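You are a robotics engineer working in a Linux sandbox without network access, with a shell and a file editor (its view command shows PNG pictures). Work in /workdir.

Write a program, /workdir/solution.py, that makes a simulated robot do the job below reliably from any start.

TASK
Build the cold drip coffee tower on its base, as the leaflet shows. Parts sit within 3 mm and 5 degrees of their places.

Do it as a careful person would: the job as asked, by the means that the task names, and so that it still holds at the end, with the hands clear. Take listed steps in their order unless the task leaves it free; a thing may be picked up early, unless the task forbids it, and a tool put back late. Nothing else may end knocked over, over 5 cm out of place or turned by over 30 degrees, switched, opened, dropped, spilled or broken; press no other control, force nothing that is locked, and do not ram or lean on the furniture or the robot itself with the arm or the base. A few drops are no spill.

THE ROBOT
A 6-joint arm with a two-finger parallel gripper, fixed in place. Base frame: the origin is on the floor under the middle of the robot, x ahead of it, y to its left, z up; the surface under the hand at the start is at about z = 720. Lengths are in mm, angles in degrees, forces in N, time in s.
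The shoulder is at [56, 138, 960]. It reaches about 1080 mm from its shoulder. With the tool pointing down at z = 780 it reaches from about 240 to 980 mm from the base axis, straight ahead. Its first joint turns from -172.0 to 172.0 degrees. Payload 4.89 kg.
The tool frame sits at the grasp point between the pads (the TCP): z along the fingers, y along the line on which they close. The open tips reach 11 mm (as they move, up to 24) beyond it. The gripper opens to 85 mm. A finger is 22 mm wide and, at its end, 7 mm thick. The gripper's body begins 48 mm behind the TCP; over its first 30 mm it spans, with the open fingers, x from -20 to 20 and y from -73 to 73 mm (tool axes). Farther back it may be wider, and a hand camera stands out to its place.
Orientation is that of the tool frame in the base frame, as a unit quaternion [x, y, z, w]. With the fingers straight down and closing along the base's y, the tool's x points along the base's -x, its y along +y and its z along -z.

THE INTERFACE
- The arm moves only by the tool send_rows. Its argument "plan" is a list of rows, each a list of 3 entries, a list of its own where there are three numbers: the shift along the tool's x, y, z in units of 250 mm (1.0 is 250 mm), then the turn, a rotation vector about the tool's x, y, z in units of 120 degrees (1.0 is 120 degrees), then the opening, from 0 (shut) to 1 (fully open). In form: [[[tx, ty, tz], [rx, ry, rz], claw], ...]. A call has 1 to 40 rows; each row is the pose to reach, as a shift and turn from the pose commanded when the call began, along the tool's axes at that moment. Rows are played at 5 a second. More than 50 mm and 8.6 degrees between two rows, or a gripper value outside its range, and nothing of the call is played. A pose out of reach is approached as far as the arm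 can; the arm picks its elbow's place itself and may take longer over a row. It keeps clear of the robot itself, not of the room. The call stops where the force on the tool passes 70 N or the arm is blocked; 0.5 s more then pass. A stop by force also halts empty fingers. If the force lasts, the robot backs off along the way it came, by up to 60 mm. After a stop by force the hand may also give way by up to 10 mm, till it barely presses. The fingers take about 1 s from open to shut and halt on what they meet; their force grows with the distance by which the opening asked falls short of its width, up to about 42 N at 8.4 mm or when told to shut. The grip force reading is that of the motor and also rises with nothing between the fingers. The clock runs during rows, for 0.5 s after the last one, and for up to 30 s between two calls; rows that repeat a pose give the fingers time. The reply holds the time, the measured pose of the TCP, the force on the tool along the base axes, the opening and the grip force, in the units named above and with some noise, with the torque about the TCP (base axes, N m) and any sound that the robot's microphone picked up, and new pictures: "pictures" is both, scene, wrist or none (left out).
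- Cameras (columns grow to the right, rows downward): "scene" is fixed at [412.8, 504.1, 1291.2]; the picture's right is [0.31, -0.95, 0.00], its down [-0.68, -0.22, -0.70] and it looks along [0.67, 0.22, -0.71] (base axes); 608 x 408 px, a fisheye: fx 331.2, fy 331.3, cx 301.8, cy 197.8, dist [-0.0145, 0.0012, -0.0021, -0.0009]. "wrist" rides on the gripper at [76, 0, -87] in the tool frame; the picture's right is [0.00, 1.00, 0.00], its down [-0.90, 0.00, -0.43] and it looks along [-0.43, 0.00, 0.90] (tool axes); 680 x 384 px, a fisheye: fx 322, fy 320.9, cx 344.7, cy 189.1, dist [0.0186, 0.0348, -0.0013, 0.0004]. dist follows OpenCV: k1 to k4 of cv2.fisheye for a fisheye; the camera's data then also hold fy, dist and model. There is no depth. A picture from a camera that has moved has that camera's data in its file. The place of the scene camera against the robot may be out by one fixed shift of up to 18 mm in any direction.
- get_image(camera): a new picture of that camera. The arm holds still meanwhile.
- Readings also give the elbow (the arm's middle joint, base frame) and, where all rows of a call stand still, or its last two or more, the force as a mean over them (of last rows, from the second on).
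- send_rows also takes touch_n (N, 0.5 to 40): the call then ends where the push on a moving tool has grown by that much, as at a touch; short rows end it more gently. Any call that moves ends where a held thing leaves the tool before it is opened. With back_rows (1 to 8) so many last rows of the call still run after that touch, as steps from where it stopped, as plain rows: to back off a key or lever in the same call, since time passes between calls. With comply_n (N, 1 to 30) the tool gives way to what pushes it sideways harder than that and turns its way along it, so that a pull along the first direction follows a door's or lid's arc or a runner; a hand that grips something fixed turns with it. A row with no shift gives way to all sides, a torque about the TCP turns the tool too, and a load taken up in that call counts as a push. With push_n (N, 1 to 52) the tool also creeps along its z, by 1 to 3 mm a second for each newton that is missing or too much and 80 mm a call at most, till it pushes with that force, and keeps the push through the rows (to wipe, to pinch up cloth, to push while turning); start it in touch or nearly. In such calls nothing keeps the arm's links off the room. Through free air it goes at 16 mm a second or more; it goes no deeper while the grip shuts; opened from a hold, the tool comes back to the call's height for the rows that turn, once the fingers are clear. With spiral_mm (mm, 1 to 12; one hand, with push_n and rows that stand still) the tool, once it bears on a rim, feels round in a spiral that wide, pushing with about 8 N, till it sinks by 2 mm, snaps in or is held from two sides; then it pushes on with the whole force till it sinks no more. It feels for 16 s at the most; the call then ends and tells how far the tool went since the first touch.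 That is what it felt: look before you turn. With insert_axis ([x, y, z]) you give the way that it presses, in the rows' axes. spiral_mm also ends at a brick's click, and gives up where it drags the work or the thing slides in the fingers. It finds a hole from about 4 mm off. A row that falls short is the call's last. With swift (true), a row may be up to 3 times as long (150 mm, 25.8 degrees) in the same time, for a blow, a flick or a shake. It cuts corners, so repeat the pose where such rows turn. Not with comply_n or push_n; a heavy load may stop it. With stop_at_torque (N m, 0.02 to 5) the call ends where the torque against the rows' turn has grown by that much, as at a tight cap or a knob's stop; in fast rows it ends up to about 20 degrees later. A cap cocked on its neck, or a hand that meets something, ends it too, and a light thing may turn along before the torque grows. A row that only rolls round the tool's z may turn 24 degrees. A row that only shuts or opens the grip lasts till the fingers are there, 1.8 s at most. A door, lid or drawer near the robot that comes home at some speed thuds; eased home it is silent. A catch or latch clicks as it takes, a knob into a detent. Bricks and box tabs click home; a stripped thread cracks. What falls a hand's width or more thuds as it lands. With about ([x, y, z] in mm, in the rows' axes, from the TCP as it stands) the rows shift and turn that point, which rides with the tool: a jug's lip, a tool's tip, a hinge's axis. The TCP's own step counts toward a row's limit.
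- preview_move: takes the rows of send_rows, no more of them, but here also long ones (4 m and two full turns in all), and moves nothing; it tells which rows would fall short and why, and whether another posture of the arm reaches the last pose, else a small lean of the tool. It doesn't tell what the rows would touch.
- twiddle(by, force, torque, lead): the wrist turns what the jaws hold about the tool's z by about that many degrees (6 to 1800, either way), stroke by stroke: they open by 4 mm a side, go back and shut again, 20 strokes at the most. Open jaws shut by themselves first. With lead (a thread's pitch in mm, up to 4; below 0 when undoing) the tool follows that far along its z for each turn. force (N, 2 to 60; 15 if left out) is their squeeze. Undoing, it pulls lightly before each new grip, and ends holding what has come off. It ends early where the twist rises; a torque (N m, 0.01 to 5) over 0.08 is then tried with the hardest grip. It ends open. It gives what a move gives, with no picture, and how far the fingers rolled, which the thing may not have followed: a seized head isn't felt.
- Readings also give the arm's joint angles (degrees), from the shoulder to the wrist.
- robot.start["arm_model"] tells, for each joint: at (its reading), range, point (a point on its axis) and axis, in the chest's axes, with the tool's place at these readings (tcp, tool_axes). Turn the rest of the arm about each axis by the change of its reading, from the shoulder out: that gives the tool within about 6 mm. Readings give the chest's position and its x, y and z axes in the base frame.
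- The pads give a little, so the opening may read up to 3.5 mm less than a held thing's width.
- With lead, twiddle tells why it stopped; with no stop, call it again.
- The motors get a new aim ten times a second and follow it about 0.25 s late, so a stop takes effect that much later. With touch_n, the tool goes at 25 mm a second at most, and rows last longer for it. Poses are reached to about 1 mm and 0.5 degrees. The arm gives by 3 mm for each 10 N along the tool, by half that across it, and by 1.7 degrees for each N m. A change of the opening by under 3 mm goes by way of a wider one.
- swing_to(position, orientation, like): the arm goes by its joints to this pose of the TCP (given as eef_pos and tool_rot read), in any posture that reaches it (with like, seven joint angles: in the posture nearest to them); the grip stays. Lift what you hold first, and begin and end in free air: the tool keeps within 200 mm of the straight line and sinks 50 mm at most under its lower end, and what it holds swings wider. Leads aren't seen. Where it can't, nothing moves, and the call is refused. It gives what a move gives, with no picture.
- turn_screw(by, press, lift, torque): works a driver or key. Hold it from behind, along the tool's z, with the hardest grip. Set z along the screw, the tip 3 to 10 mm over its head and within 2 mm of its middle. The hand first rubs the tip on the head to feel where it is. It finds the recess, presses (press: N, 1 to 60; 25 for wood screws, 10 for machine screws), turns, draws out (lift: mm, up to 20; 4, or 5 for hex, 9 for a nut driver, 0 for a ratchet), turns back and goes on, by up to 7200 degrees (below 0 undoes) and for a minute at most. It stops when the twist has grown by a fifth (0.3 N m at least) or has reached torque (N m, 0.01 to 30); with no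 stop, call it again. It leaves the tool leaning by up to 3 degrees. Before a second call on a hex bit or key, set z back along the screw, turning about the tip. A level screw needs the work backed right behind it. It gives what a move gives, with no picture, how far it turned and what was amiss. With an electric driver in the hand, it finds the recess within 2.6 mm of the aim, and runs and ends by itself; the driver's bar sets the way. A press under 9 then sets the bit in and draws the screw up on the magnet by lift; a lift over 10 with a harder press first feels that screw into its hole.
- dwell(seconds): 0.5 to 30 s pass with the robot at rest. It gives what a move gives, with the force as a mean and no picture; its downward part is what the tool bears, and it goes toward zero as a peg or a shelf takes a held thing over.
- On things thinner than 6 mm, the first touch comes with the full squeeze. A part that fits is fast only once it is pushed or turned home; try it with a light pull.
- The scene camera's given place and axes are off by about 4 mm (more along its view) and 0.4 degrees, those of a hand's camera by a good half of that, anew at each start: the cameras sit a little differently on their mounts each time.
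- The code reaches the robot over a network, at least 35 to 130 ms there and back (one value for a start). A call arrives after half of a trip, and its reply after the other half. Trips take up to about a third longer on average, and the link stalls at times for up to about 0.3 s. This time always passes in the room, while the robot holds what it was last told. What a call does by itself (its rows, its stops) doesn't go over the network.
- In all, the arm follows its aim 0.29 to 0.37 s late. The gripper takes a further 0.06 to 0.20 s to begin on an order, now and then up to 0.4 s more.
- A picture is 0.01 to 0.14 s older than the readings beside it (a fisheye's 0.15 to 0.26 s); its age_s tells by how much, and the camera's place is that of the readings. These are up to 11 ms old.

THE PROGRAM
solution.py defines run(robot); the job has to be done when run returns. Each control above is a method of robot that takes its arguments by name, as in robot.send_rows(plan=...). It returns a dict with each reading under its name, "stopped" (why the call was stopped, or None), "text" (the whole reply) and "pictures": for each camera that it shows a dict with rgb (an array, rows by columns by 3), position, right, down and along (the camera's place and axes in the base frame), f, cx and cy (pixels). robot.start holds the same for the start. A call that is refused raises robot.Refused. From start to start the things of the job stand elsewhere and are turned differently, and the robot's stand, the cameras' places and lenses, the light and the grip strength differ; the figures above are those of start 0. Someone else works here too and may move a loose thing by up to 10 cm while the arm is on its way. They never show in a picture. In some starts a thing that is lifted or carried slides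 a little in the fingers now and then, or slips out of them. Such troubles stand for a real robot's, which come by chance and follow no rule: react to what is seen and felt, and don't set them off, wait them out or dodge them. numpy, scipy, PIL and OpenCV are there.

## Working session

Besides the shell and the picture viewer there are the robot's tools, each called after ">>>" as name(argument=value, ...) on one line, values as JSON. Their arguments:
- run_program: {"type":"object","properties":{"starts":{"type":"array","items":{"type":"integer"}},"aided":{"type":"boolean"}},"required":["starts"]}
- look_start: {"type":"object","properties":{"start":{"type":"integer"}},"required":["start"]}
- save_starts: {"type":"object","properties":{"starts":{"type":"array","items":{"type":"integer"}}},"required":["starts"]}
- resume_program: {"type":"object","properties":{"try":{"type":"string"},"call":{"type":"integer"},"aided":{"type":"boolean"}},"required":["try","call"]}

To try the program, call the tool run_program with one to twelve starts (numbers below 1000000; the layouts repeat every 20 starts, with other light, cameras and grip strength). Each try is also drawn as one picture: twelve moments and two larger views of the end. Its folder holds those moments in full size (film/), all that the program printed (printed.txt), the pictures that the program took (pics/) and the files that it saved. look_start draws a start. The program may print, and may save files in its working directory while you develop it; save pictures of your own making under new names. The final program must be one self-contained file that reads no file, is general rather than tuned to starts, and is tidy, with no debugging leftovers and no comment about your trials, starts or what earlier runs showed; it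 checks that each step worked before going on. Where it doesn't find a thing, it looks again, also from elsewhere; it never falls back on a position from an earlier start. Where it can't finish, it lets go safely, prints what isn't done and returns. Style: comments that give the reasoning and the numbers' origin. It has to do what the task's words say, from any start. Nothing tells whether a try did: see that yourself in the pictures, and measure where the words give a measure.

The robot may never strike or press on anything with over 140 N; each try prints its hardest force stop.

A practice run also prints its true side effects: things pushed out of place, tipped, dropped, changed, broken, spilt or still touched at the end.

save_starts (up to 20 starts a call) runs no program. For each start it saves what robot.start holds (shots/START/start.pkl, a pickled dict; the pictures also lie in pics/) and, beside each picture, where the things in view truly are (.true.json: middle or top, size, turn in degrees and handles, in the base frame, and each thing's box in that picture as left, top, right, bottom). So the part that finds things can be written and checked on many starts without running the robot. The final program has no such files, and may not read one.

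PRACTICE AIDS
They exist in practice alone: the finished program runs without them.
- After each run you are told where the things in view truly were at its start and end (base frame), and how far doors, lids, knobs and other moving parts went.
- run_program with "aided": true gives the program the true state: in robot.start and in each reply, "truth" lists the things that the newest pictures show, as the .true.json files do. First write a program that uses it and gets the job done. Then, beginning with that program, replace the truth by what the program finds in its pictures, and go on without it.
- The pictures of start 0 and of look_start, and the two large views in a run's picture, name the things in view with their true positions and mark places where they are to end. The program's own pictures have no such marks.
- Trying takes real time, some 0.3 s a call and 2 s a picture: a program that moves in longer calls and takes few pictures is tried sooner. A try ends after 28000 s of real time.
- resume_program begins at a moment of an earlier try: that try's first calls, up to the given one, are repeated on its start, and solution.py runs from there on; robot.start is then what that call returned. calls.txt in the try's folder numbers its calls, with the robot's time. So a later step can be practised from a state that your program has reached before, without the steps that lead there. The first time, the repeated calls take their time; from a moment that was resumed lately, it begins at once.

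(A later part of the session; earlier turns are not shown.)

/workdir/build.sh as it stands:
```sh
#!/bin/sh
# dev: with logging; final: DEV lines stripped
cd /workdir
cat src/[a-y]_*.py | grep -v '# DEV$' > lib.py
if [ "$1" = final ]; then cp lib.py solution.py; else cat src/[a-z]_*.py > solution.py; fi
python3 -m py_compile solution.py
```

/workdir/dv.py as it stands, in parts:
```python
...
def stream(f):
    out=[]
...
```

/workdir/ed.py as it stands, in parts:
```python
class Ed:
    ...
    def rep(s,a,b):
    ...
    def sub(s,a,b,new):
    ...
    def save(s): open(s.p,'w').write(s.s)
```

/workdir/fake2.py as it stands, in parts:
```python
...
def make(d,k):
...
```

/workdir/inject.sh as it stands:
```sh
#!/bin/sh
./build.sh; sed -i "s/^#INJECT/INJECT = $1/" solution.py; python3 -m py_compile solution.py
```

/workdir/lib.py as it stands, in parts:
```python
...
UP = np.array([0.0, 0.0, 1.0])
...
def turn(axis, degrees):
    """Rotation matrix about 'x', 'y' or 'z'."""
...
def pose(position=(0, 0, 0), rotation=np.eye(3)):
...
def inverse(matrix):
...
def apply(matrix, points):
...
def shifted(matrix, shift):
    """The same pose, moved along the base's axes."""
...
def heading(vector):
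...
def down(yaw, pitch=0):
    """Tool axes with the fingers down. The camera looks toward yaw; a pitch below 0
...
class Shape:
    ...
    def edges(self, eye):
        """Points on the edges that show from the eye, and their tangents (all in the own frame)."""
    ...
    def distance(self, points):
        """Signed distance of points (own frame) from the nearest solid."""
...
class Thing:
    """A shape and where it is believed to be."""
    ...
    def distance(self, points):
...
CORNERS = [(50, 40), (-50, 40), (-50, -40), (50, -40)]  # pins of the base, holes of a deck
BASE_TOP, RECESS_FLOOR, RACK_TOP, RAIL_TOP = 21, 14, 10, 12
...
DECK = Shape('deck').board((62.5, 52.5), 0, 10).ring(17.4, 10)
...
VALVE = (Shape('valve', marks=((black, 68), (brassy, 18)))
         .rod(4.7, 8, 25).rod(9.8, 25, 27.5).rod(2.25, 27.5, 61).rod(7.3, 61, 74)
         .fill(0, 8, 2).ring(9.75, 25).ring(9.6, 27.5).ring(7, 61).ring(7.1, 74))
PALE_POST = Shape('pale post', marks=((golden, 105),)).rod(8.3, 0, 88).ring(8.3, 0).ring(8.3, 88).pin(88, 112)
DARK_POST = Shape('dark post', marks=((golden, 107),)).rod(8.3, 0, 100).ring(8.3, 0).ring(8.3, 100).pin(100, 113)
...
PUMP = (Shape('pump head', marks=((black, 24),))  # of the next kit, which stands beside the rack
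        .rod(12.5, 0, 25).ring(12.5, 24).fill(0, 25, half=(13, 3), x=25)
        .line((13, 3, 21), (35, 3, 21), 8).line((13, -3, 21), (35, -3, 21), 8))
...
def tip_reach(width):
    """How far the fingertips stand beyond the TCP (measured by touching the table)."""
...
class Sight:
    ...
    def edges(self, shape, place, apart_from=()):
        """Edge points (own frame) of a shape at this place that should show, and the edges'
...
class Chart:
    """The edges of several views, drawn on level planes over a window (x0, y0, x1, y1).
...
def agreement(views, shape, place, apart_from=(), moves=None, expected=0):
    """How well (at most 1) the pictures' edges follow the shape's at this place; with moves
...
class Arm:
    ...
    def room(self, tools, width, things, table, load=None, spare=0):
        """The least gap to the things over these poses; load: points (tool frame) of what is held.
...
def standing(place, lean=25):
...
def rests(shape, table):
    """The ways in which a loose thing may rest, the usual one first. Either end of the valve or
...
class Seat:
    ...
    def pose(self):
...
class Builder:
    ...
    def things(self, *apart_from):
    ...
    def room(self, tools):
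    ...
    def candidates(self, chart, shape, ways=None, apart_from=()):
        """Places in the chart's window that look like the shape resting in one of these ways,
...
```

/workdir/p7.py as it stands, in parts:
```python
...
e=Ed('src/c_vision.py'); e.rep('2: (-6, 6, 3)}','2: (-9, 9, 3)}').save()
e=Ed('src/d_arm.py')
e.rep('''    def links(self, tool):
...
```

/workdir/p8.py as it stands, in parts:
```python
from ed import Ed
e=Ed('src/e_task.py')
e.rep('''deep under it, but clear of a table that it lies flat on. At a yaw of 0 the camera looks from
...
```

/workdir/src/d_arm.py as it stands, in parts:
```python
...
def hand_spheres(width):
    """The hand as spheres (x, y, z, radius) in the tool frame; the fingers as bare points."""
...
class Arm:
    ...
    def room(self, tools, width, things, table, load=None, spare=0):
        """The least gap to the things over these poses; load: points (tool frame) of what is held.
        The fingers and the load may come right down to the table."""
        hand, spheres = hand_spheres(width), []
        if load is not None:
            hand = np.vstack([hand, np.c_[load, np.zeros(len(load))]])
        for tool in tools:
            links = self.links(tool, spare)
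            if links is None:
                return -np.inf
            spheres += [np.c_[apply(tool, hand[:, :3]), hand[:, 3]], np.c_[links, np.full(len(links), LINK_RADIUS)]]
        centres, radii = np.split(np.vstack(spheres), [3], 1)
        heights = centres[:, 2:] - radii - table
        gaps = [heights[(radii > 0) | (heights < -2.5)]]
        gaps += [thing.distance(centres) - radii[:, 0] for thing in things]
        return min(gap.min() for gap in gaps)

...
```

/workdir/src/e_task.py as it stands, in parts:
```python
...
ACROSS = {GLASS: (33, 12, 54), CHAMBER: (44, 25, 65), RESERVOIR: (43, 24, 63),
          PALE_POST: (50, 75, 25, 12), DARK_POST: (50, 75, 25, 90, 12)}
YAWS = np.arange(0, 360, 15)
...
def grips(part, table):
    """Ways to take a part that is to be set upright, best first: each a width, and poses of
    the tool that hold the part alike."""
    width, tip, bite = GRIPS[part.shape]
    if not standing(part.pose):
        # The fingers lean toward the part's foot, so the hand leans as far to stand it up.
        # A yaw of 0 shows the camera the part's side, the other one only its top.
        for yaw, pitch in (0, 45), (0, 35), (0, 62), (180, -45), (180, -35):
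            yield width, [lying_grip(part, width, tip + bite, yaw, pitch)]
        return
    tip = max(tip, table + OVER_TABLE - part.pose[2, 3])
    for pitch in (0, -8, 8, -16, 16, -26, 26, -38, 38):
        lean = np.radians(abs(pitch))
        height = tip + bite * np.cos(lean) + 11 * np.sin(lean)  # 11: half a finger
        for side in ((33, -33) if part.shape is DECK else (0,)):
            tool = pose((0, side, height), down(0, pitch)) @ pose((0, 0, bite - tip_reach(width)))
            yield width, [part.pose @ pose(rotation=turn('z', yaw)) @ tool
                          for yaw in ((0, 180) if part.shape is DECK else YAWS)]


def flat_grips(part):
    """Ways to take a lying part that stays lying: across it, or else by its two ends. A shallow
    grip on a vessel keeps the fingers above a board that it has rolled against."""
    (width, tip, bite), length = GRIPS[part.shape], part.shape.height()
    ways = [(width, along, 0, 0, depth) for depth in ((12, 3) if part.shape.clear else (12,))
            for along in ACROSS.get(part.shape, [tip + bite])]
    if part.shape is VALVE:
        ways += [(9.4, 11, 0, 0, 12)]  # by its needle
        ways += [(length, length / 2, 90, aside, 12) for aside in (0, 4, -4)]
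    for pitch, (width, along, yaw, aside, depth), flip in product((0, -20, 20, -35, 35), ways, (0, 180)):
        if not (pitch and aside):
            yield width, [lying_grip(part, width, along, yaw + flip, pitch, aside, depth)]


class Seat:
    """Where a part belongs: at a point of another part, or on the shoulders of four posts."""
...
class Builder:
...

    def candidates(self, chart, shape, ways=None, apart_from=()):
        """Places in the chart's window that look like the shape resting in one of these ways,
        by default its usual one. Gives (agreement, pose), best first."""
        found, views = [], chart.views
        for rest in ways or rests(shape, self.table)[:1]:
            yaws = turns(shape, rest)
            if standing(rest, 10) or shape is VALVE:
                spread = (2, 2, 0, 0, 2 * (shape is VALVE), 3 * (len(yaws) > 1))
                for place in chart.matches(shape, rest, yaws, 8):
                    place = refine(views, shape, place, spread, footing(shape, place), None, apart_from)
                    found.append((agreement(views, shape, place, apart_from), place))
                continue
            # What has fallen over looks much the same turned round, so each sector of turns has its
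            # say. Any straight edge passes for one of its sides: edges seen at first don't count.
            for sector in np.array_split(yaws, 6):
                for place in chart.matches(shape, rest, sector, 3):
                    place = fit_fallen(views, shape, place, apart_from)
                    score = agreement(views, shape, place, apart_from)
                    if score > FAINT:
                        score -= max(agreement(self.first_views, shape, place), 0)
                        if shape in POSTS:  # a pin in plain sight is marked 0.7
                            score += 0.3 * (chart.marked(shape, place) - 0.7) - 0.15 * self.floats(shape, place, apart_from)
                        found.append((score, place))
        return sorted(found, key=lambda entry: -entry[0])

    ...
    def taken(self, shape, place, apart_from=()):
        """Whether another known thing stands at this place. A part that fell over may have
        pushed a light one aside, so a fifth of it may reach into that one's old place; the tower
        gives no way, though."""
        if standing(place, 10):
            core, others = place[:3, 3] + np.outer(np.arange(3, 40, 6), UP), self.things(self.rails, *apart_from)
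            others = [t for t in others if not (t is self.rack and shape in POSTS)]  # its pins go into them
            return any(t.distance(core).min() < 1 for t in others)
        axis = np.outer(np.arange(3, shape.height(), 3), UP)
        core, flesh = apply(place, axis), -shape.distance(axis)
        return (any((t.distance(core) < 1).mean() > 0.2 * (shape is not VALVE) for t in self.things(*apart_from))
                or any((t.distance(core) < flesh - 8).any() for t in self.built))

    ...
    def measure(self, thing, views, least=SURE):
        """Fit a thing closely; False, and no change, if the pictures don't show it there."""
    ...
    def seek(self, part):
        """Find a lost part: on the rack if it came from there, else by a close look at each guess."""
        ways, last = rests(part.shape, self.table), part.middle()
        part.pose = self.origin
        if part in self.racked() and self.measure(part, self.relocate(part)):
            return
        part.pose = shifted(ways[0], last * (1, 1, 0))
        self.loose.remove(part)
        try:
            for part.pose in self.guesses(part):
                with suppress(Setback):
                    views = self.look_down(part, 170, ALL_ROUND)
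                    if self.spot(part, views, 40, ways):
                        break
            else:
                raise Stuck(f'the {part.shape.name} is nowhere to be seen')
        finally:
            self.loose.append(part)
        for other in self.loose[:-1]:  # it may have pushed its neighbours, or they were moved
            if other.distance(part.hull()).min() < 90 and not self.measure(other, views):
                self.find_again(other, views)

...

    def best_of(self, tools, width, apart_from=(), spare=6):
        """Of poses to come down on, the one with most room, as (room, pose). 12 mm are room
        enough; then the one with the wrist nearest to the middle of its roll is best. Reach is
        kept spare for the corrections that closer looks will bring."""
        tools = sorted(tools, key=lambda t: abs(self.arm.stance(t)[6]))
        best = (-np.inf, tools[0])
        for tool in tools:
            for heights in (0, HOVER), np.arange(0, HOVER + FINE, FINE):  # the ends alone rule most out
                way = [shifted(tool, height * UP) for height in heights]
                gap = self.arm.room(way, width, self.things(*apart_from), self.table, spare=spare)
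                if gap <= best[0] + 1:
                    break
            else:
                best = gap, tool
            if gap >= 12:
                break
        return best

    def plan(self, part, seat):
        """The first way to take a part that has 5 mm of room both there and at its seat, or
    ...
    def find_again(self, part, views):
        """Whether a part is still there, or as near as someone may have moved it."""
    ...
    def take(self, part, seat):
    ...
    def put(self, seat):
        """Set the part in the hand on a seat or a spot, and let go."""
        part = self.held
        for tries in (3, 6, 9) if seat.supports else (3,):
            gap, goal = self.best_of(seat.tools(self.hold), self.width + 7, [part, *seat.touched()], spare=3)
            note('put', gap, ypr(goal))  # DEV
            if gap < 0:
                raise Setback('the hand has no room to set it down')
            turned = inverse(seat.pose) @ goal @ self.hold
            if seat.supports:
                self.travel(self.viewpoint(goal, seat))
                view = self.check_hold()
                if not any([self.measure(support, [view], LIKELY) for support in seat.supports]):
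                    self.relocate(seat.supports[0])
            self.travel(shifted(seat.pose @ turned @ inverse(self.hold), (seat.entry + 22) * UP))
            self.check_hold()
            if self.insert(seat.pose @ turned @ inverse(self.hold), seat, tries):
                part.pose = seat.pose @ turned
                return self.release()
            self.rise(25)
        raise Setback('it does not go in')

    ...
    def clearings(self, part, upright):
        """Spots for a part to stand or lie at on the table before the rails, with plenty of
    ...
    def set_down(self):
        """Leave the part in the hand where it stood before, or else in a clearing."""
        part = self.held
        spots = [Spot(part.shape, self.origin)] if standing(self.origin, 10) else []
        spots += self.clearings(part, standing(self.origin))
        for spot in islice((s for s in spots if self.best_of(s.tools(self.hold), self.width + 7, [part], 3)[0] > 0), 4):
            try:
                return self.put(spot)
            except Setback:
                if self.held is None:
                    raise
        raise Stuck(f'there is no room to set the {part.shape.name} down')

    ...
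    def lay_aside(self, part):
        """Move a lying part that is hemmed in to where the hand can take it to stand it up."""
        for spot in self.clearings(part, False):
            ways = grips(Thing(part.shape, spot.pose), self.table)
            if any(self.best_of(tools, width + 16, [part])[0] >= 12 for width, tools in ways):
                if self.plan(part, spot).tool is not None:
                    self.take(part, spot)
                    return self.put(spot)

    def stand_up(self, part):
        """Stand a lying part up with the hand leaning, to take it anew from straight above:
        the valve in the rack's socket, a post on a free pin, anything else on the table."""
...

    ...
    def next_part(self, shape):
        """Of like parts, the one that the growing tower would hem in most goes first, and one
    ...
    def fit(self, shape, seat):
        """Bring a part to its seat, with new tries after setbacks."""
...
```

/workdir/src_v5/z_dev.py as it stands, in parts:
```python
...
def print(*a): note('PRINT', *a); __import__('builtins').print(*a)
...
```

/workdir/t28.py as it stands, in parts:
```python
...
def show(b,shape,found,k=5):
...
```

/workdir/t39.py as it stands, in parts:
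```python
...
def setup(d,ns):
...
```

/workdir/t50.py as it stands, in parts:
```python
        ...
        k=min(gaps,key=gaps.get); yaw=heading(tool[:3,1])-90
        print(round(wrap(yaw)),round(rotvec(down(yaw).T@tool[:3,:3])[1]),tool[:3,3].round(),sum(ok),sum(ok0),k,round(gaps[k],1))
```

View /workdir/v/a.png

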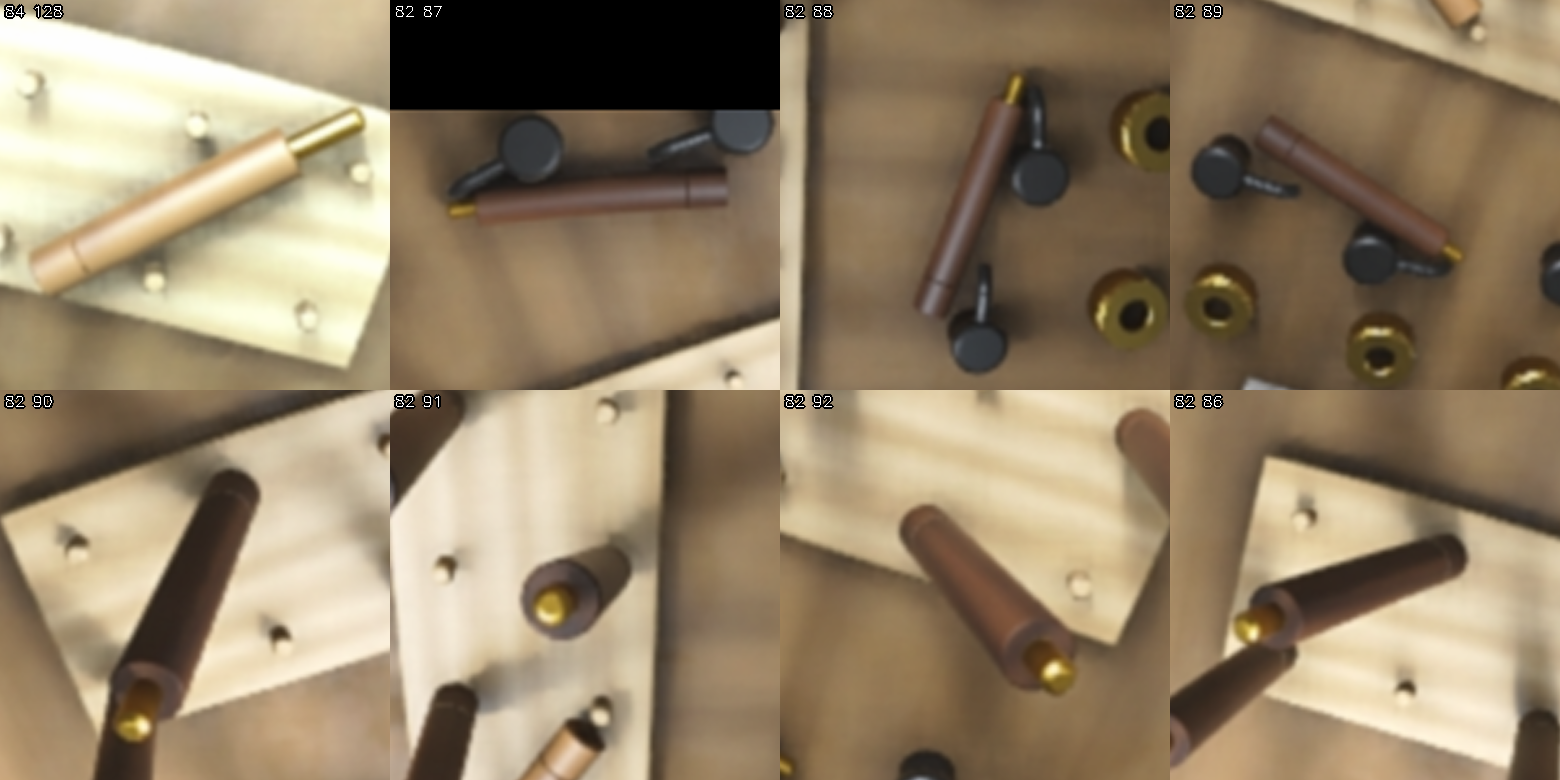

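```bash
cd /workdir; cat t39.py | head -12; cat > t52.py <<'E'
from t39 import *
d='runs/019_start82'; V,b=setup(d,[87,88,89])
for t in b.things():
    if t.shape is PUMP: print('pump',t.pose[:3,3],heading(t.pose[:3,0]))
ways=[w for w in rests(DARK_POST,b.table) if not standing(w)][3:5]
found=b.candidates(Chart(V,(290,550,390,650),1.5,90),DARK_POST,ways); show(b,DARK_POST,found)
s,p=found[0]; print(agreement(V,DARK_POST,p),agreement(b.first_views,DARK_POST,p),[len(v.edges(DARK_POST,p)[0]) for v in V])
core=apply(p,np.outer(np.arange(3,113,3),UP)); print([(t.shape.name,(t.distance(core)<1).mean()) for t in b.things() if t.distance(core).min()<1])
E
python3 t52.py
```

```text
from t28 import *
CASES=[('016_start76',[114,115],(541,474,786),DARK_POST,200),('016_start76',[125,126],(541,474,786),DARK_POST,40),('016_start81',[111,112],(523,482,729),DARK_POST,200),('016_start81',[113,114],(523,482,729),DARK_POST,40),
 ('016_start79',[39,40],(488,445,739),PALE_POST,200),('016_start79',[41,42],(488,445,739),PALE_POST,40),('016_start78',[133,134],(740,254,729),DARK_POST,200),('016_start78',list(range(135,142)),(740,254,729),DARK_POST,0),
 ('016_start80',[21,22],(581,481,748),GLASS,200),('016_start80',[23,24],(581,481,748),GLASS,40),('016_start77',[21,22],(685,-47,749),GLASS,200),('016_start77',[25],(685,-47,749),GLASS,40),('016_start77',[26],(685,-47,749),GLASS,40),
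 ('014_start74',[107,108],(910,269,750),RESERVOIR,200),('016_start78',[82,83],(437,191,746),CHAMBER,200)]
def setup(d,ns):
    V=load(d,ns); b=builder(d,ns[0],''); b.first_views=[view(d,k,V[0].camera,False) for k in range(1,8)]
    S=shapes(); th=[Thing(S[a],p) for a,p in reply(d,12)['things']]
    for o in b.first_views: o.screen(th)
    return V,b
if __name__=='__main__':
  for k in map(int,sys.argv[1:]):
pump [325.77 593.62 720.  ] -132.94274508385683
pump [265.93 533.86 720.  ] -134.8676258049999
pump [386.18 653.16 720.  ] -136.96239776277324
  0.50 [343. 603. 728.] tilt 89 yaw -150 taken
  0.49 [343. 602. 730.] tilt 87 yaw -149 taken
  0.10 [339. 607. 731.] tilt 88 yaw 27 taken
  0.05 [362. 625. 725.] tilt 86 yaw 37 
  -0.00 [367. 627. 733.] tilt 79 yaw 46 taken
0.4637558847103065 0.002939360835471302 [53, 52, 47]
[('pump head', np.float64(0.2702702702702703))]
```

```bash
cd /workdir; cat > p9.py <<'E'
from ed import Ed
e=Ed('src/e_task.py')
e.sub('    for pitch in (0, -8, 8, -16, 16, -26, 26, -38, 38):','def flat_grips(','''    holds = [(width, [0], YAWS)]  # with the offsets of the hold's middle from the part's
    if part.shape is DECK:  # by a long side, or else by an end, which is 10 mm farther out
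        holds = [(width, (33, -33), (0, 180)), (width + 10, (38, -38), (90, 270))]
    for (width, offsets, yaws), pitch in product(holds, (0, -8, 8, -16, 16, -26, 26, -38, 38)):
        lean = np.radians(abs(pitch))
        height = tip + bite * np.cos(lean) + 11 * np.sin(lean)  # 11: half a finger
        for offset in offsets:
            tool = pose((0, offset, height), down(0, pitch)) @ pose((0, 0, bite - tip_reach(width)))
            yield width, [part.pose @ pose(rotation=turn('z', yaw)) @ tool for yaw in yaws]


''')
e.rep('''grip on a vessel keeps the fingers above a board that it has rolled against."""''','''grip keeps the fingers above a board that it lies on or has rolled against."""''')
e.rep('''for depth in ((12, 3) if part.shape.clear else (12,))''','''for depth in ((12, 3.5) if part.shape in ACROSS else (12,))''')
e.rep('PALE_POST: (50, 75, 25, 12), DARK_POST: (50, 75, 25, 90, 12)}','PALE_POST: (50, 65, 35, 78, 20, 8), DARK_POST: (50, 65, 35, 78, 20, 92, 8)}')
e.rep('''        return (any((t.distance(core) < 1).mean() > 0.2 * (shape is not VALVE) for t in self.things(*apart_from))
''','''        others = [t for t in self.things(*apart_from) if t.shape is not PUMP or shape is VALVE]  # only it looks like one
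        return (any((t.distance(core) < 1).mean() > 0.2 * (shape is not VALVE) for t in others)
''')
e.rep('''        for other in self.loose[:-1]:  # it may have pushed its neighbours, or they were moved
''','''        # It may have pushed its neighbours, or someone has moved them.
        for other in self.loose[:-1] + [t for t in self.fixtures if t.shape is PUMP]:
''')
e.save()
E
python3 p9.py; ./build.sh; cat > t51.py <<'E'
from fake2 import *
lib.print=lambda *a:b.out.append('SET '+a[0][:50])
d='runs/019_start84'; b=make(d,5); part=b.next_part(PALE_POST); b.inspect=lambda *a:None; b.seek=lambda t:b.out.append('seek'); t0=time.time()
b.fit(PALE_POST,Seat([b.base],(*CORNERS[3],BASE_TOP))); print(b.out,time.time()-t0)
d='runs/019_start95'; b=make(d,13); part=b.next_part(DECK);b.inspect=lambda *a:None; b.seek=lambda t:b.out.append('seek'); t0=time.time()
part.pose=[x for x in stream(d+'/fits.pkl') if x[1]=='deck' and x[3]=='spot'][-1][2]
b.fit(DECK,Seat(b.built[-4:],(0,0,100))); print(b.out,b.width,time.time()-t0)
E
python3 t51.py; cat > t52.py <<'E'
from t39 import *
d='runs/019_start82'; V,b=setup(d,[87,88,89]); b.loose=[]
for t in b.things():
    if t.shape is PUMP: p=t.pose; print('pump',t.pose[:3,3],b.measure(t,V),b.find_again(t,V),t.pose[:3,3],heading(t.pose[:3,0]))
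E
python3 t52.py
```

```text
['SET pale post: the hand has no room to take it there; ', 'p0 gap28', 'p-20 gap2', 'p45 gap16', 'p0 gap12'] 255.83844089508057
pump [325.77 593.62 720.  ] False True [316.86 612.51 720.  ] -131.8098502005547
pump [265.93 533.86 720.  ] False False [265.93 533.86 720.  ] -134.8676258049999
pump [386.18 653.16 720.  ] False False [386.18 653.16 720.  ] -136.96239776277324Traceback (most recent call last):
  File "/workdir/t51.py", line 7, in <module>
    b.fit(DECK,Seat(b.built[-4:],(0,0,100))); print(b.out,b.width,time.time()-t0)
    ~~~~~^^^^^^^^^^^^^^^^^^^^^^^^^^^^^^^^^^^
  File "/workdir/lib.py", line 1670, in fit
    raise Stuck(f'the {shape.name} could not be fitted')
lib.Stuck: the deck could not be fitted
```

```bash
cd /workdir; sed -i 's/print(round(wrap(yaw))/print(w,round(wrap(yaw))/' t50.py; python3 t50.py | grep '^49'
```

```text
49 49 0 [883. 370. 749.] 12 13 deck -11.8
49 -131 0 [883. 370. 749.] 12 13 rails 1.3
49 49 -8 [882. 368. 750.] 13 13 deck -30.0
49 49 -8 [940. 319. 750.] 9 13 rails 0.6
49 -131 8 [940. 319. 750.] 9 13 rails 0.6
49 -131 8 [882. 368. 750.] 13 13 dark post -16.5
49 49 -16 [881. 367. 751.] 13 13 deck -34.3
49 49 -16 [939. 318. 751.] 13 13 dark post -25.9
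49 -131 16 [939. 318. 751.] 13 13 dark post -25.9
49 -131 16 [881. 367. 751.] 13 13 dark post -27.6
49 49 -26 [880. 366. 752.] 13 13 deck -34.9
49 49 -26 [937. 316. 752.] 13 13 dark post -41.3
49 -131 26 [937. 316. 752.] 13 13 dark post -41.3
49 -131 26 [880. 366. 752.] 13 13 coffee chamber -10.6
49 49 -38 [878. 364. 751.] 13 13 coffee chamber -37.0
49 49 -38 [936. 315. 751.] 13 13 dark post -37.9
49 -131 38 [936. 315. 751.] 13 13 dark post -37.9
49 -131 38 [878. 364. 751.] 13 13 coffee chamber -37.0
```

```bash
cd /workdir; cat > p10.py <<'E'
from ed import Ed
e=Ed('src/d_arm.py')
e.rep('''        The fingers and the load may come right down to the table."""
        hand, spheres = hand_spheres(width), []''','''        The fingers and the load may come right down to the table. A pose that is only just in
        reach, without so many mm to spare, counts as a gap of 1."""
        hand, spheres, most = hand_spheres(width), [], np.inf''')
e.rep('''            links = self.links(tool, spare)
            if links is None:
''','''            links = self.links(tool, spare)
            if links is None:
                links, most = self.links(tool), 1
            if links is None:
''')
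e.rep('return min(gap.min() for gap in gaps)','return min(most, *(gap.min() for gap in gaps))')
e.save()
e=Ed('src/e_task.py')
e.rep('apart_from=(), spare=6):','apart_from=()):').rep('spare=spare)','spare=5)').rep(', spare=3)',')').rep('[part], 3)[0] > 0','[part])[0] > 0')
e.sub('        for spot in self.clearings(part, False):','    def stand_up(','''        def roomy(spot):
            ways = grips(Thing(part.shape, spot.pose), self.table)
            return any(self.best_of(tools, width + 16, [part])[0] >= 12 for width, tools in ways)

        for spot in islice(filter(roomy, self.clearings(part, False)), 10):
            if self.plan(part, spot).tool is not None:
                self.take(part, spot)
                return self.put(spot)

''')
e.save()
E
python3 p10.py; ./build.sh; python3 t51.py
```

```text
['SET pale post: the hand has no room to take it there; ', 'p0 gap28', 'p-20 gap2', 'p45 gap16', 'p0 gap12'] 88.91834902763367Traceback (most recent call last):
  File "/workdir/t51.py", line 7, in <module>
    b.fit(DECK,Seat(b.built[-4:],(0,0,100))); print(b.out,b.width,time.time()-t0)
    ~~~~~^^^^^^^^^^^^^^^^^^^^^^^^^^^^^^^^^^^
  File "/workdir/lib.py", line 1675, in fit
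    raise Stuck(f'the {shape.name} could not be fitted')
lib.Stuck: the deck could not be fitted
```

```bash
cd /workdir; cat > t53.py <<'E'
from fake2 import *
lib.print=lambda *a:b.out.append('SET '+a[0][:50])
d='runs/019_start95'; b=make(d,13); part=b.next_part(DECK);b.inspect=lambda *a:None; b.seek=lambda t:b.out.append('seek'); t0=time.time()
part.pose=[x for x in stream(d+'/fits.pkl') if x[1]=='deck' and x[3]=='spot'][-1][2]
seat=Seat(b.built[-4:],(0,0,100))
for w,tools in grips(part,b.table):
    g,t=b.best_of(tools,w+8,[part])
    if g>-3: print(w,g,b.best_of(seat.tools(inverse(t)@part.pose),w+7,[part])[0])
try: b.fit(DECK,seat)
except Stuck: pass
print(b.out[:6])
E
python3 t53.py
```

```text
49 -1.7914216892003978 23.12896673212417
['SET deck: the hand has no room to take it there; tryin', 'SET deck: nothing that is in its way can be moved; try', 'seek', 'SET deck: the hand has no room to take it there; tryin', 'SET deck: nothing that is in its way can be moved; try', 'seek']
```

```bash
cd /workdir; python3 t50.py | grep -E '^49 .* -?8 |^49 .* 0 '; cat >> t53.py <<'E'
for w,tools in list(grips(part,b.table))[18:24]:
    for tool in tools:
        way=[shifted(tool,h*UP) for h in np.arange(0,114,9)]
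        print(w,tool[:3,3].round(),b.arm.room(way,w+8,b.things(part),b.table,spare=5),b.arm.room(way,w+8,b.things(part),b.table))
E
python3 t53.py | tail -12
```

```text
49 49 0 [883. 370. 749.] 12 13 deck -11.8
49 -131 0 [883. 370. 749.] 12 13 rails 1.3
49 49 -8 [882. 368. 750.] 13 13 deck -30.0
49 49 -8 [940. 319. 750.] 9 13 rails 0.6
49 -131 8 [940. 319. 750.] 9 13 rails 0.6
49 -131 8 [882. 368. 750.] 13 13 dark post -16.5
49 [883. 370. 749.] -11.764729973366137 -11.764729973366137
49 [941. 320. 749.] -inf -inf
49 [941. 320. 749.] -inf -inf
49 [883. 370. 749.] -1.7914216892003978 -1.7914216892003978
49 [882. 368. 750.] -30.022606917270533 -30.022606917270533
49 [942. 321. 750.] -inf -inf
49 [940. 319. 750.] -20.496495519283453 -20.496495519283453
49 [884. 371. 750.] -inf -inf
49 [884. 371. 750.] -inf -inf
49 [940. 319. 750.] -20.496495519283453 -20.496495519283453
49 [942. 321. 750.] -inf -inf
49 [882. 368. 750.] -16.50806100871608 -16.50806100871608
```

```bash
cd /workdir; python3 t40.py | tail -2; ./inject.sh "{'pale post':.4,'dark post':.4,'deck':.3,'valve':.5}"; sed -i 's/for (width, offsets, yaws), pitch in product(holds, /for (width, offsets, yaws), pitch in product(holds[::-1], /' solution.py; grep -n 'holds\[::-1\]\|^INJECT' solution.py; python3 -m py_compile solution.py
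```

```text
[540.13 475.29 789.82] 20.79070441521778 20.74492311477661 True True [541.24 474.6  786.22]
True [519. 482. 734.] True [519.04 482.11 732.63] 86.43616227224007
941:    for (width, offsets, yaws), pitch in product(holds[::-1], (0, -8, 8, -16, 16, -26, 26, -38, 38)):
1813:INJECT = None
1814:INJECT = {'pale post':.4,'dark post':.4,'deck':.3,'valve':.5}
```

>>> run_program(starts=[96,97,98,99,100,101,102,103], aided=true)

```text
start 96: the program ran to its end; ended at 1274 s after 600 calls; force stops 0; side effects: none; picture: runs/020_start96/film.png
truly, at the start (base frame, mm): tower base middle [720.0, 321.0, 737.0], turned -48.0 degrees; pale post middle [452.0, 342.0, 786.0], turned -41.0 degrees; pale post middle [526.0, 348.0, 786.0], turned -41.0 degrees; pale post middle [520.0, 421.0, 786.0], turned -41.0 degrees; pale post middle [593.0, 427.0, 786.0], turned -41.0 degrees; holed deck middle [779.0, 458.0, 737.0], turned -45.0 degrees; dark post middle [492.0, 308.0, 786.0], turned -41.0 degrees; dark post middle [486.0, 381.0, 786.0], turned -41.0 degrees; dark post middle [559.0, 387.0, 786.0], turned -41.0 degrees; dark post middle [554.0, 461.0, 786.0], turned -41.0 degrees; holed deck middle [890.0, 348.0, 737.0], turned -45.0 degrees; catch glass middle [712.0, 83.0, 753.0], turned -37.0 degrees; cork ring middle [824.0, 12.0, 727.0], turned 115.0 degrees; coffee chamber middle [667.0, 165.0, 758.0], turned -137.0 degrees; drip spreader middle [604.0, 268.0, 740.0], turned -25.0 degrees; water reservoir middle [982.0, 206.0, 757.0], turned 9.0 degrees
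truly, at the end (base frame, mm): tower base middle [720.0, 321.0, 737.0], turned -48.0 degrees; pale post middle [716.0, 385.0, 797.0], turned -30.0 degrees; pale post middle [657.0, 332.0, 797.0], turned -30.0 degrees; holed deck middle [721.0, 321.0, 834.0], turned -48.0 degrees; dark post middle [716.0, 386.0, 895.0], turned -45.0 degrees; dark post middle [724.0, 257.0, 895.0], turned -60.0 degrees; dark post middle [783.0, 311.0, 895.0], turned -45.0 degrees; dark post middle [656.0, 332.0, 895.0], turned -60.0 degrees; holed deck middle [720.0, 322.0, 944.0], turned 132.0 degrees; coffee chamber middle [721.0, 321.0, 863.0], turned -122.0 degrees; water reservoir middle [720.0, 322.0, 974.0], turned 25.0 degrees; drip valve middle [719.0, 322.0, 966.0], turned 49.0 degrees; walnut lid middle [720.0, 322.0, 1019.0], turned -145.0 degrees; shelf rest middle [833.0, 401.0, 726.0], turned -45.0 degrees; tower leaflet middle [963.0, 510.0, 853.0], turned -45.0 degrees
pale post: it slipped out of the fingers; trying again
deck: it slipped out of the fingers; trying again
valve: it slipped out of the fingers; trying again
The tower is built.

start 97: the program ran to its end; ended at 1526 s after 718 calls; force stops 0; side effects: none; picture: runs/020_start97/film.png
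truly, at the start (base frame, mm): tower base middle [735.0, 283.0, 737.0], turned -45.0 degrees; pale post middle [489.0, 401.0, 786.0], turned -47.0 degrees; pale post middle [563.0, 399.0, 786.0], turned -47.0 degrees; pale post middle [565.0, 472.0, 786.0], turned -47.0 degrees; pale post middle [639.0, 470.0, 786.0], turned -47.0 degrees; holed deck middle [796.0, 432.0, 737.0], turned -46.0 degrees; dark post middle [525.0, 363.0, 786.0], turned -47.0 degrees; dark post middle [527.0, 437.0, 786.0], turned -47.0 degrees; dark post middle [601.0, 434.0, 786.0], turned -47.0 degrees; dark post middle [603.0, 508.0, 786.0], turned -47.0 degrees; holed deck middle [905.0, 320.0, 737.0], turned -46.0 degrees; catch glass middle [719.0, 28.0, 753.0], turned 67.0 degrees; cork ring middle [849.0, 17.0, 727.0], turned 69.0 degrees; coffee chamber middle [668.0, 401.0, 758.0], turned 35.0 degrees; drip spreader middle [575.0, 277.0, 740.0], turned -78.0 degrees; water reservoir middle [555.0, 141.0, 757.0], turned -84.0 degrees
truly, at the end (base frame, mm): tower base middle [735.0, 283.0, 737.0], turned -45.0 degrees; pale post middle [742.0, 219.0, 797.0], turned -45.0 degrees; pale post middle [728.0, 347.0, 797.0], turned -87.0 degrees; pale post middle [672.0, 290.0, 797.0], turned -30.0 degrees; holed deck middle [735.0, 283.0, 834.0], turned -45.0 degrees; dark post middle [728.0, 347.0, 895.0], turned -60.0 degrees; dark post middle [671.0, 290.0, 895.0], turned -63.0 degrees; dark post middle [799.0, 276.0, 895.0], turned -60.0 degrees; dark post middle [742.0, 219.0, 895.0], turned -124.0 degrees; holed deck middle [736.0, 283.0, 944.0], turned 135.0 degrees; catch glass middle [736.0, 282.0, 767.0], turned 97.0 degrees; coffee chamber middle [734.0, 282.0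, 863.0], turned 50.0 degrees; drip spreader middle [734.0, 282.0, 894.0], turned -78.0 degrees; water reservoir middle [736.0, 284.0, 974.0], turned -69.0 degrees; drip valve middle [736.0, 284.0, 966.0], turned 82.0 degrees; walnut lid middle [736.0, 283.0, 1019.0], turned -40.0 degrees
pale post: it slipped out of the fingers; trying again
pale post: it slipped out of the fingers; trying again
dark post: it slipped out of the fingers; trying again
dark post: it slipped out of the fingers; trying again
valve: it slipped out of the fingers; trying again
The tower is built.

start 98: the program ran to its end; ended at 1967 s after 868 calls; force stops 0; side effects: none; picture: runs/020_start98/film.png
truly, at the start (base frame, mm): tower base middle [629.0, 247.0, 737.0], turned -45.0 degrees; pale post middle [410.0, 369.0, 786.0], turned -41.0 degrees; pale post middle [483.0, 374.0, 786.0], turned -41.0 degrees; pale post middle [479.0, 447.0, 786.0], turned -41.0 degrees; pale post middle [552.0, 452.0, 786.0], turned -41.0 degrees; holed deck middle [687.0, 384.0, 737.0], turned -42.0 degrees; dark post middle [449.0, 335.0, 786.0], turned -41.0 degrees; dark post middle [444.0, 408.0, 786.0], turned -41.0 degrees; dark post middle [518.0, 413.0, 786.0], turned -41.0 degrees; dark post middle [513.0, 486.0, 786.0], turned -41.0 degrees; holed deck middle [803.0, 280.0, 737.0], turned -42.0 degrees; catch glass middle [911.0, 172.0, 753.0], turned -62.0 degrees; cork ring middle [596.0, 35.0, 727.0], turned -159.0 degrees; coffee chamber middle [422.0, 125.0, 758.0], turned -83.0 degrees; drip spreader middle [555.0, 336.0, 740.0], turned -50.0 degrees; water reservoir middle [690.0, 89.0, 757.0], turned -113.0 degrees
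truly, at the end (base frame, mm): tower base middle [629.0, 247.0, 737.0], turned -45.0 degrees; pale post middle [566.0, 255.0, 797.0], turned -31.0 degrees; pale post middle [622.0, 311.0, 797.0], turned -31.0 degrees; holed deck middle [630.0, 248.0, 834.0], turned 135.0 degrees; dark post middle [622.0, 312.0, 895.0], turned -45.0 degrees; dark post middle [566.0, 255.0, 895.0], turned -60.0 degrees; dark post middle [693.0, 240.0, 895.0], turned -60.0 degrees; holed deck middle [630.0, 248.0, 944.0], turned 135.0 degrees; catch glass middle [630.0, 247.0, 767.0], turned -47.0 degrees; coffee chamber middle [630.0, 248.0, 863.0], turned -69.0 degrees; drip spreader middle [630.0, 248.0, 894.0], turned -5.0 degrees; water reservoir middle [629.0, 247.0, 974.0], turned -98.0 degrees; drip valve middle [629.0, 247.0, 966.0], turned -85.0 degrees; walnut lid middle [630.0, 247.0, 1019.0], turned 74.0 degrees; shelf rest middle [745.0, 332.0, 726.0], turned -42.0 degrees
pale post: it slipped out of the fingers; trying again
pale post: it slipped out of the fingers; trying again
dark post: it is not where it was; trying again
dark post: the fingers met something; trying again
dark post: the fingers met something; trying again
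dark post: it slipped out of the fingers; trying again
dark post: it slipped out of the fingers; trying again
dark post: it is not where it was; trying again
valve: it slipped out of the fingers; trying again
The tower is built.

start 99: the program ran to its end; ended at 1431 s after 662 calls; force stops 0; side effects: none; picture: runs/020_start99/film.png
truly, at the start (base frame, mm): tower base middle [636.0, 227.0, 737.0], turned 20.0 degrees; pale post middle [417.0, 406.0, 786.0], turned -37.0 degrees; pale post middle [490.0, 417.0, 786.0], turned -37.0 degrees; pale post middle [479.0, 490.0, 786.0], turned -37.0 degrees; pale post middle [552.0, 501.0, 786.0], turned -37.0 degrees; holed deck middle [687.0, 416.0, 737.0], turned -45.0 degrees; dark post middle [459.0, 376.0, 786.0], turned -37.0 degrees; dark post middle [448.0, 448.0, 786.0], turned -37.0 degrees; dark post middle [521.0, 459.0, 786.0], turned -37.0 degrees; dark post middle [510.0, 532.0, 786.0], turned -37.0 degrees; holed deck middle [798.0, 305.0, 737.0], turned -45.0 degrees; catch glass middle [714.0, 39.0, 753.0], turned -23.0 degrees; cork ring middle [555.0, 10.0, 727.0], turned 37.0 degrees; coffee chamber middle [486.0, 126.0, 758.0], turned -48.0 degrees; drip spreader middle [433.0, 279.0, 740.0], turned -56.0 degrees; water reservoir middle [898.0, 176.0, 757.0], turned 124.0 degrees
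truly, at the end (base frame, mm): tower base middle [636.0, 227.0, 737.0], turned 20.0 degrees; pale post middle [603.0, 172.0, 797.0], turned -45.0 degrees; pale post middle [575.0, 248.0, 797.0], turned -30.0 degrees; pale post middle [696.0, 207.0, 797.0], turned -138.0 degrees; holed deck middle [636.0, 227.0, 834.0], turned -160.0 degrees; dark post middle [696.0, 207.0, 895.0], turned -86.0 degrees; dark post middle [602.0, 172.0, 895.0], turned -74.0 degrees; dark post middle [669.0, 282.0, 895.0], turned -61.0 degrees; dark post middle [575.0, 248.0, 895.0], turned -75.0 degrees; holed deck middle [636.0, 227.0, 944.0], turned 20.0 degrees; catch glass middle [637.0, 228.0, 767.0], turned 7.0 degrees; coffee chamber middle [635.0, 227.0, 863.0], turned -37.0 degrees; water reservoir middle [636.0, 226.0, 974.0], turned 138.0 degrees; drip valve middle [635.0, 226.0, 966.0], turned 117.0 degrees; walnut lid middle [635.0, 228.0, 1019.0], turned 28.0 degrees; shelf rest middle [742.0, 361.0, 726.0], turned -45.0 degrees
pale post: it slipped out of the fingers; trying again
pale post: the hand has no room to take it there; trying again
deck: it slipped out of the fingers; trying again
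dark post: it slipped out of the fingers; trying again
The tower is built.

start 100: the program ran to its end; ended at 1970 s after 846 calls; force stops 0; side effects: none; picture: runs/020_start100/film.png
truly, at the start (base frame, mm): tower base middle [628.0, 375.0, 737.0], turned -37.0 degrees; pale post middle [415.0, 553.0, 786.0], turned -53.0 degrees; pale post middle [488.0, 544.0, 786.0], turned -53.0 degrees; pale post middle [498.0, 617.0, 786.0], turned -53.0 degrees; pale post middle [571.0, 607.0, 786.0], turned -53.0 degrees; holed deck middle [678.0, 532.0, 737.0], turned -44.0 degrees; dark post middle [447.0, 512.0, 786.0], turned -53.0 degrees; dark post middle [457.0, 585.0, 786.0], turned -53.0 degrees; dark post middle [529.0, 575.0, 786.0], turned -53.0 degrees; dark post middle [539.0, 648.0, 786.0], turned -53.0 degrees; holed deck middle [790.0, 423.0, 737.0], turned -44.0 degrees; catch glass middle [859.0, 235.0, 753.0], turned -143.0 degrees; cork ring middle [732.0, 255.0, 727.0], turned -16.0 degrees; coffee chamber middle [423.0, 340.0, 758.0], turned 53.0 degrees; drip spreader middle [562.0, 492.0, 740.0], turned 39.0 degrees; water reservoir middle [652.0, 153.0, 757.0], turned 75.0 degrees
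truly, at the end (base frame, mm): tower base middle [628.0, 375.0, 737.0], turned -37.0 degrees; pale post middle [565.0, 373.0, 797.0], turned -105.0 degrees; pale post middle [644.0, 313.0, 797.0], turned 161.0 degrees; pale post middle [612.0, 437.0, 797.0], turned -120.0 degrees; pale post middle [692.0, 377.0, 797.0], turned -117.0 degrees; holed deck middle [690.0, 468.0, 746.0], turned -43.0 degrees; dark post middle [447.0, 512.0, 786.0], turned -53.0 degrees; dark post middle [457.0, 585.0, 786.0], turned -53.0 degrees; dark post middle [529.0, 575.0, 786.0], turned -53.0 degrees; dark post middle [539.0, 648.0, 786.0], turned -53.0 degrees; holed deck middle [790.0, 423.0, 737.0], turned -44.0 degrees; catch glass middle [628.0, 376.0, 767.0], turned -129.0 degrees; cork ring middle [628.0, 375.0, 801.0], turned -3.0 degrees; coffee chamber middle [423.0, 340.0, 758.0], turned 53.0 degrees; drip spreader middle [560.0, 491.0, 740.0], turned 39.0 degrees; water reservoir middle [652.0, 153.0, 757.0], turned 75.0 degrees
pale post: it slipped out of the fingers; trying again
pale post: the fingers met something; trying again
deck: it slipped out of the fingers; trying again
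deck: the fingers met something; trying again
deck: the fingers met something; trying again
deck: the fingers met something; trying again
deck: the fingers met something; trying again
deck: it is not seen clearly; trying again
deck: the fingers did not close on it; trying again
deck: it is not seen clearly; trying again
deck: it is not seen clearly; trying again
deck: it is not where it was; trying again
deck: it is not seen clearly; trying again
deck: it is not seen clearly; trying again
deck: it is not seen clearly; trying again
Stopped: the deck could not be fitted. Not fitted: lower deck, coffee chamber, drip spreader, dark post, dark post, dark post, dark post, upper deck, reservoir, valve, lid.

start 101: the program ran to its end; ended at 1350 s after 629 calls; force stops 0; side effects: none; picture: runs/020_start101/film.png
truly, at the start (base frame, mm): tower base middle [541.0, 278.0, 737.0], turned -42.0 degrees; pale post middle [275.0, 303.0, 786.0], turned -50.0 degrees; pale post middle [348.0, 296.0, 786.0], turned -50.0 degrees; pale post middle [355.0, 369.0, 786.0], turned -50.0 degrees; pale post middle [429.0, 362.0, 786.0], turned -50.0 degrees; holed deck middle [617.0, 416.0, 737.0], turned -45.0 degrees; dark post middle [308.0, 263.0, 786.0], turned -50.0 degrees; dark post middle [315.0, 336.0, 786.0], turned -50.0 degrees; dark post middle [388.0, 329.0, 786.0], turned -50.0 degrees; dark post middle [395.0, 402.0, 786.0], turned -50.0 degrees; holed deck middle [727.0, 305.0, 737.0], turned -45.0 degrees; catch glass middle [552.0, 91.0, 753.0], turned 47.0 degrees; cork ring middle [658.0, 45.0, 727.0], turned 125.0 degrees; coffee chamber middle [489.0, 141.0, 758.0], turned 24.0 degrees; drip spreader middle [294.0, 412.0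, 740.0], turned 144.0 degrees; water reservoir middle [623.0, 178.0, 757.0], turned 128.0 degrees
truly, at the end (base frame, mm): tower base middle [541.0, 278.0, 737.0], turned -42.0 degrees; pale post middle [531.0, 342.0, 797.0], turned -30.0 degrees; pale post middle [477.0, 283.0, 797.0], turned -30.0 degrees; holed deck middle [542.0, 279.0, 834.0], turned 138.0 degrees; dark post middle [477.0, 283.0, 895.0], turned -98.0 degrees; dark post middle [551.0, 215.0, 895.0], turned -75.0 degrees; dark post middle [605.0, 274.0, 895.0], turned -62.0 degrees; dark post middle [531.0, 342.0, 895.0], turned -61.0 degrees; holed deck middle [541.0, 278.0, 944.0], turned 137.0 degrees; coffee chamber middle [542.0, 279.0, 863.0], turned 39.0 degrees; water reservoir middle [541.0, 278.0, 974.0], turned 38.0 degrees; drip valve middle [540.0, 278.0, 966.0], turned 95.0 degrees; walnut lid middle [541.0, 278.0, 1019.0], turned -104.0 degrees; shelf rest middle [672.0, 361.0, 726.0], turned -45.0 degrees; peg board middle [373.0, 350.0, 736.0], turned -50.0 degrees
pale post: it slipped out of the fingers; trying again
pale post: it slipped out of the fingers; trying again
deck: it slipped out of the fingers; trying again
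dark post: it slipped out of the fingers; trying again
The tower is built.

start 102: the program ran to its end; ended at 1110 s after 559 calls; force stops 0; side effects: none; picture: runs/020_start102/film.png
truly, at the start (base frame, mm): tower base middle [532.0, 341.0, 737.0], turned -63.0 degrees; pale post middle [317.0, 450.0, 786.0], turned -46.0 degrees; pale post middle [390.0, 449.0, 786.0], turned -46.0 degrees; pale post middle [392.0, 523.0, 786.0], turned -46.0 degrees; pale post middle [465.0, 521.0, 786.0], turned -46.0 degrees; holed deck middle [617.0, 486.0, 737.0], turned -45.0 degrees; dark post middle [353.0, 413.0, 786.0], turned -46.0 degrees; dark post middle [354.0, 486.0, 786.0], turned -46.0 degrees; dark post middle [428.0, 485.0, 786.0], turned -46.0 degrees; dark post middle [429.0, 559.0, 786.0], turned -46.0 degrees; holed deck middle [727.0, 376.0, 737.0], turned -45.0 degrees; catch glass middle [392.0, 279.0, 753.0], turned -171.0 degrees; cork ring middle [469.0, 182.0, 727.0], turned -128.0 degrees; coffee chamber middle [296.0, 205.0, 758.0], turned -100.0 degrees; drip spreader middle [583.0, 202.0, 740.0], turned 136.0 degrees; water reservoir middle [768.0, 224.0, 757.0], turned 51.0 degrees
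truly, at the end (base frame, mm): tower base middle [532.0, 341.0, 737.0], turned -63.0 degrees; pale post middle [518.0, 278.0, 797.0], turned -120.0 degrees; pale post middle [474.0, 368.0, 797.0], turned -15.0 degrees; pale post middle [590.0, 315.0, 797.0], turned -31.0 degrees; holed deck middle [532.0, 342.0, 834.0], turned -64.0 degrees; dark post middle [474.0, 368.0, 895.0], turned -60.0 degrees; dark post middle [518.0, 279.0, 895.0], turned -75.0 degrees; dark post middle [545.0, 405.0, 895.0], turned -60.0 degrees; dark post middle [590.0, 315.0, 895.0], turned -75.0 degrees; holed deck middle [531.0, 341.0, 944.0], turned 116.0 degrees; catch glass middle [532.0, 341.0, 767.0], turned -156.0 degrees; coffee chamber middle [532.0, 342.0, 863.0], turned -11.0 degrees; drip spreader middle [530.0, 342.0, 894.0], turned 166.0 degrees; water reservoir middle [531.0, 341.0, 974.0], turned 81.0 degrees; drip valve middle [532.0, 342.0, 966.0], turned 109.0 degrees; walnut lid middle [531.0, 341.0, 1019.0], turned -171.0 degrees
pale post: it slipped out of the fingers; trying again
The tower is built.

start 103: the program ran to its end; ended at 1332 s after 636 calls; force stops 0; side effects: none; picture: runs/020_start103/film.png
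truly, at the start (base frame, mm): tower base middle [645.0, 252.0, 737.0], turned -38.0 degrees; pale post middle [436.0, 331.0, 786.0], turned -45.0 degrees; pale post middle [509.0, 331.0, 786.0], turned -45.0 degrees; pale post middle [509.0, 404.0, 786.0], turned -45.0 degrees; pale post middle [583.0, 404.0, 786.0], turned -45.0 degrees; holed deck middle [723.0, 380.0, 737.0], turned -45.0 degrees; dark post middle [472.0, 294.0, 786.0], turned -45.0 degrees; dark post middle [472.0, 368.0, 786.0], turned -45.0 degrees; dark post middle [546.0, 368.0, 786.0], turned -45.0 degrees; dark post middle [546.0, 441.0, 786.0], turned -45.0 degrees; holed deck middle [833.0, 270.0, 737.0], turned -45.0 degrees; catch glass middle [711.0, -74.0, 753.0], turned -163.0 degrees; cork ring middle [791.0, 166.0, 727.0], turned 136.0 degrees; coffee chamber middle [549.0, 135.0, 758.0], turned 122.0 degrees; drip spreader middle [426.0, 409.0, 740.0], turned 133.0 degrees; water reservoir middle [687.0, 102.0, 757.0], turned 137.0 degrees
truly, at the end (base frame, mm): tower base middle [645.0, 252.0, 737.0], turned -38.0 degrees; pale post middle [659.0, 189.0, 797.0], turned -45.0 degrees; pale post middle [581.0, 251.0, 797.0], turned -31.0 degrees; pale post middle [709.0, 252.0, 797.0], turned -29.0 degrees; holed deck middle [645.0, 252.0, 834.0], turned 142.0 degrees; dark post middle [630.0, 315.0, 895.0], turned -45.0 degrees; dark post middle [659.0, 189.0, 895.0], turned -91.0 degrees; dark post middle [709.0, 252.0, 895.0], turned -60.0 degrees; dark post middle [581.0, 251.0, 895.0], turned -60.0 degrees; holed deck middle [644.0, 252.0, 944.0], turned 142.0 degrees; catch glass middle [645.0, 253.0, 767.0], turned -132.0 degrees; coffee chamber middle [646.0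, 251.0, 863.0], turned 137.0 degrees; drip spreader middle [646.0, 251.0, 894.0], turned 148.0 degrees; water reservoir middle [644.0, 252.0, 974.0], turned 167.0 degrees; drip valve middle [643.0, 252.0, 966.0], turned 169.0 degrees; walnut lid middle [645.0, 252.0, 1019.0], turned -157.0 degrees
pale post: it slipped out of the fingers; trying again
pale post: it slipped out of the fingers; trying again
deck: it slipped out of the fingers; trying again
dark post: it slipped out of the fingers; trying again
valve: it slipped out of the fingers; trying again
The tower is built.
```

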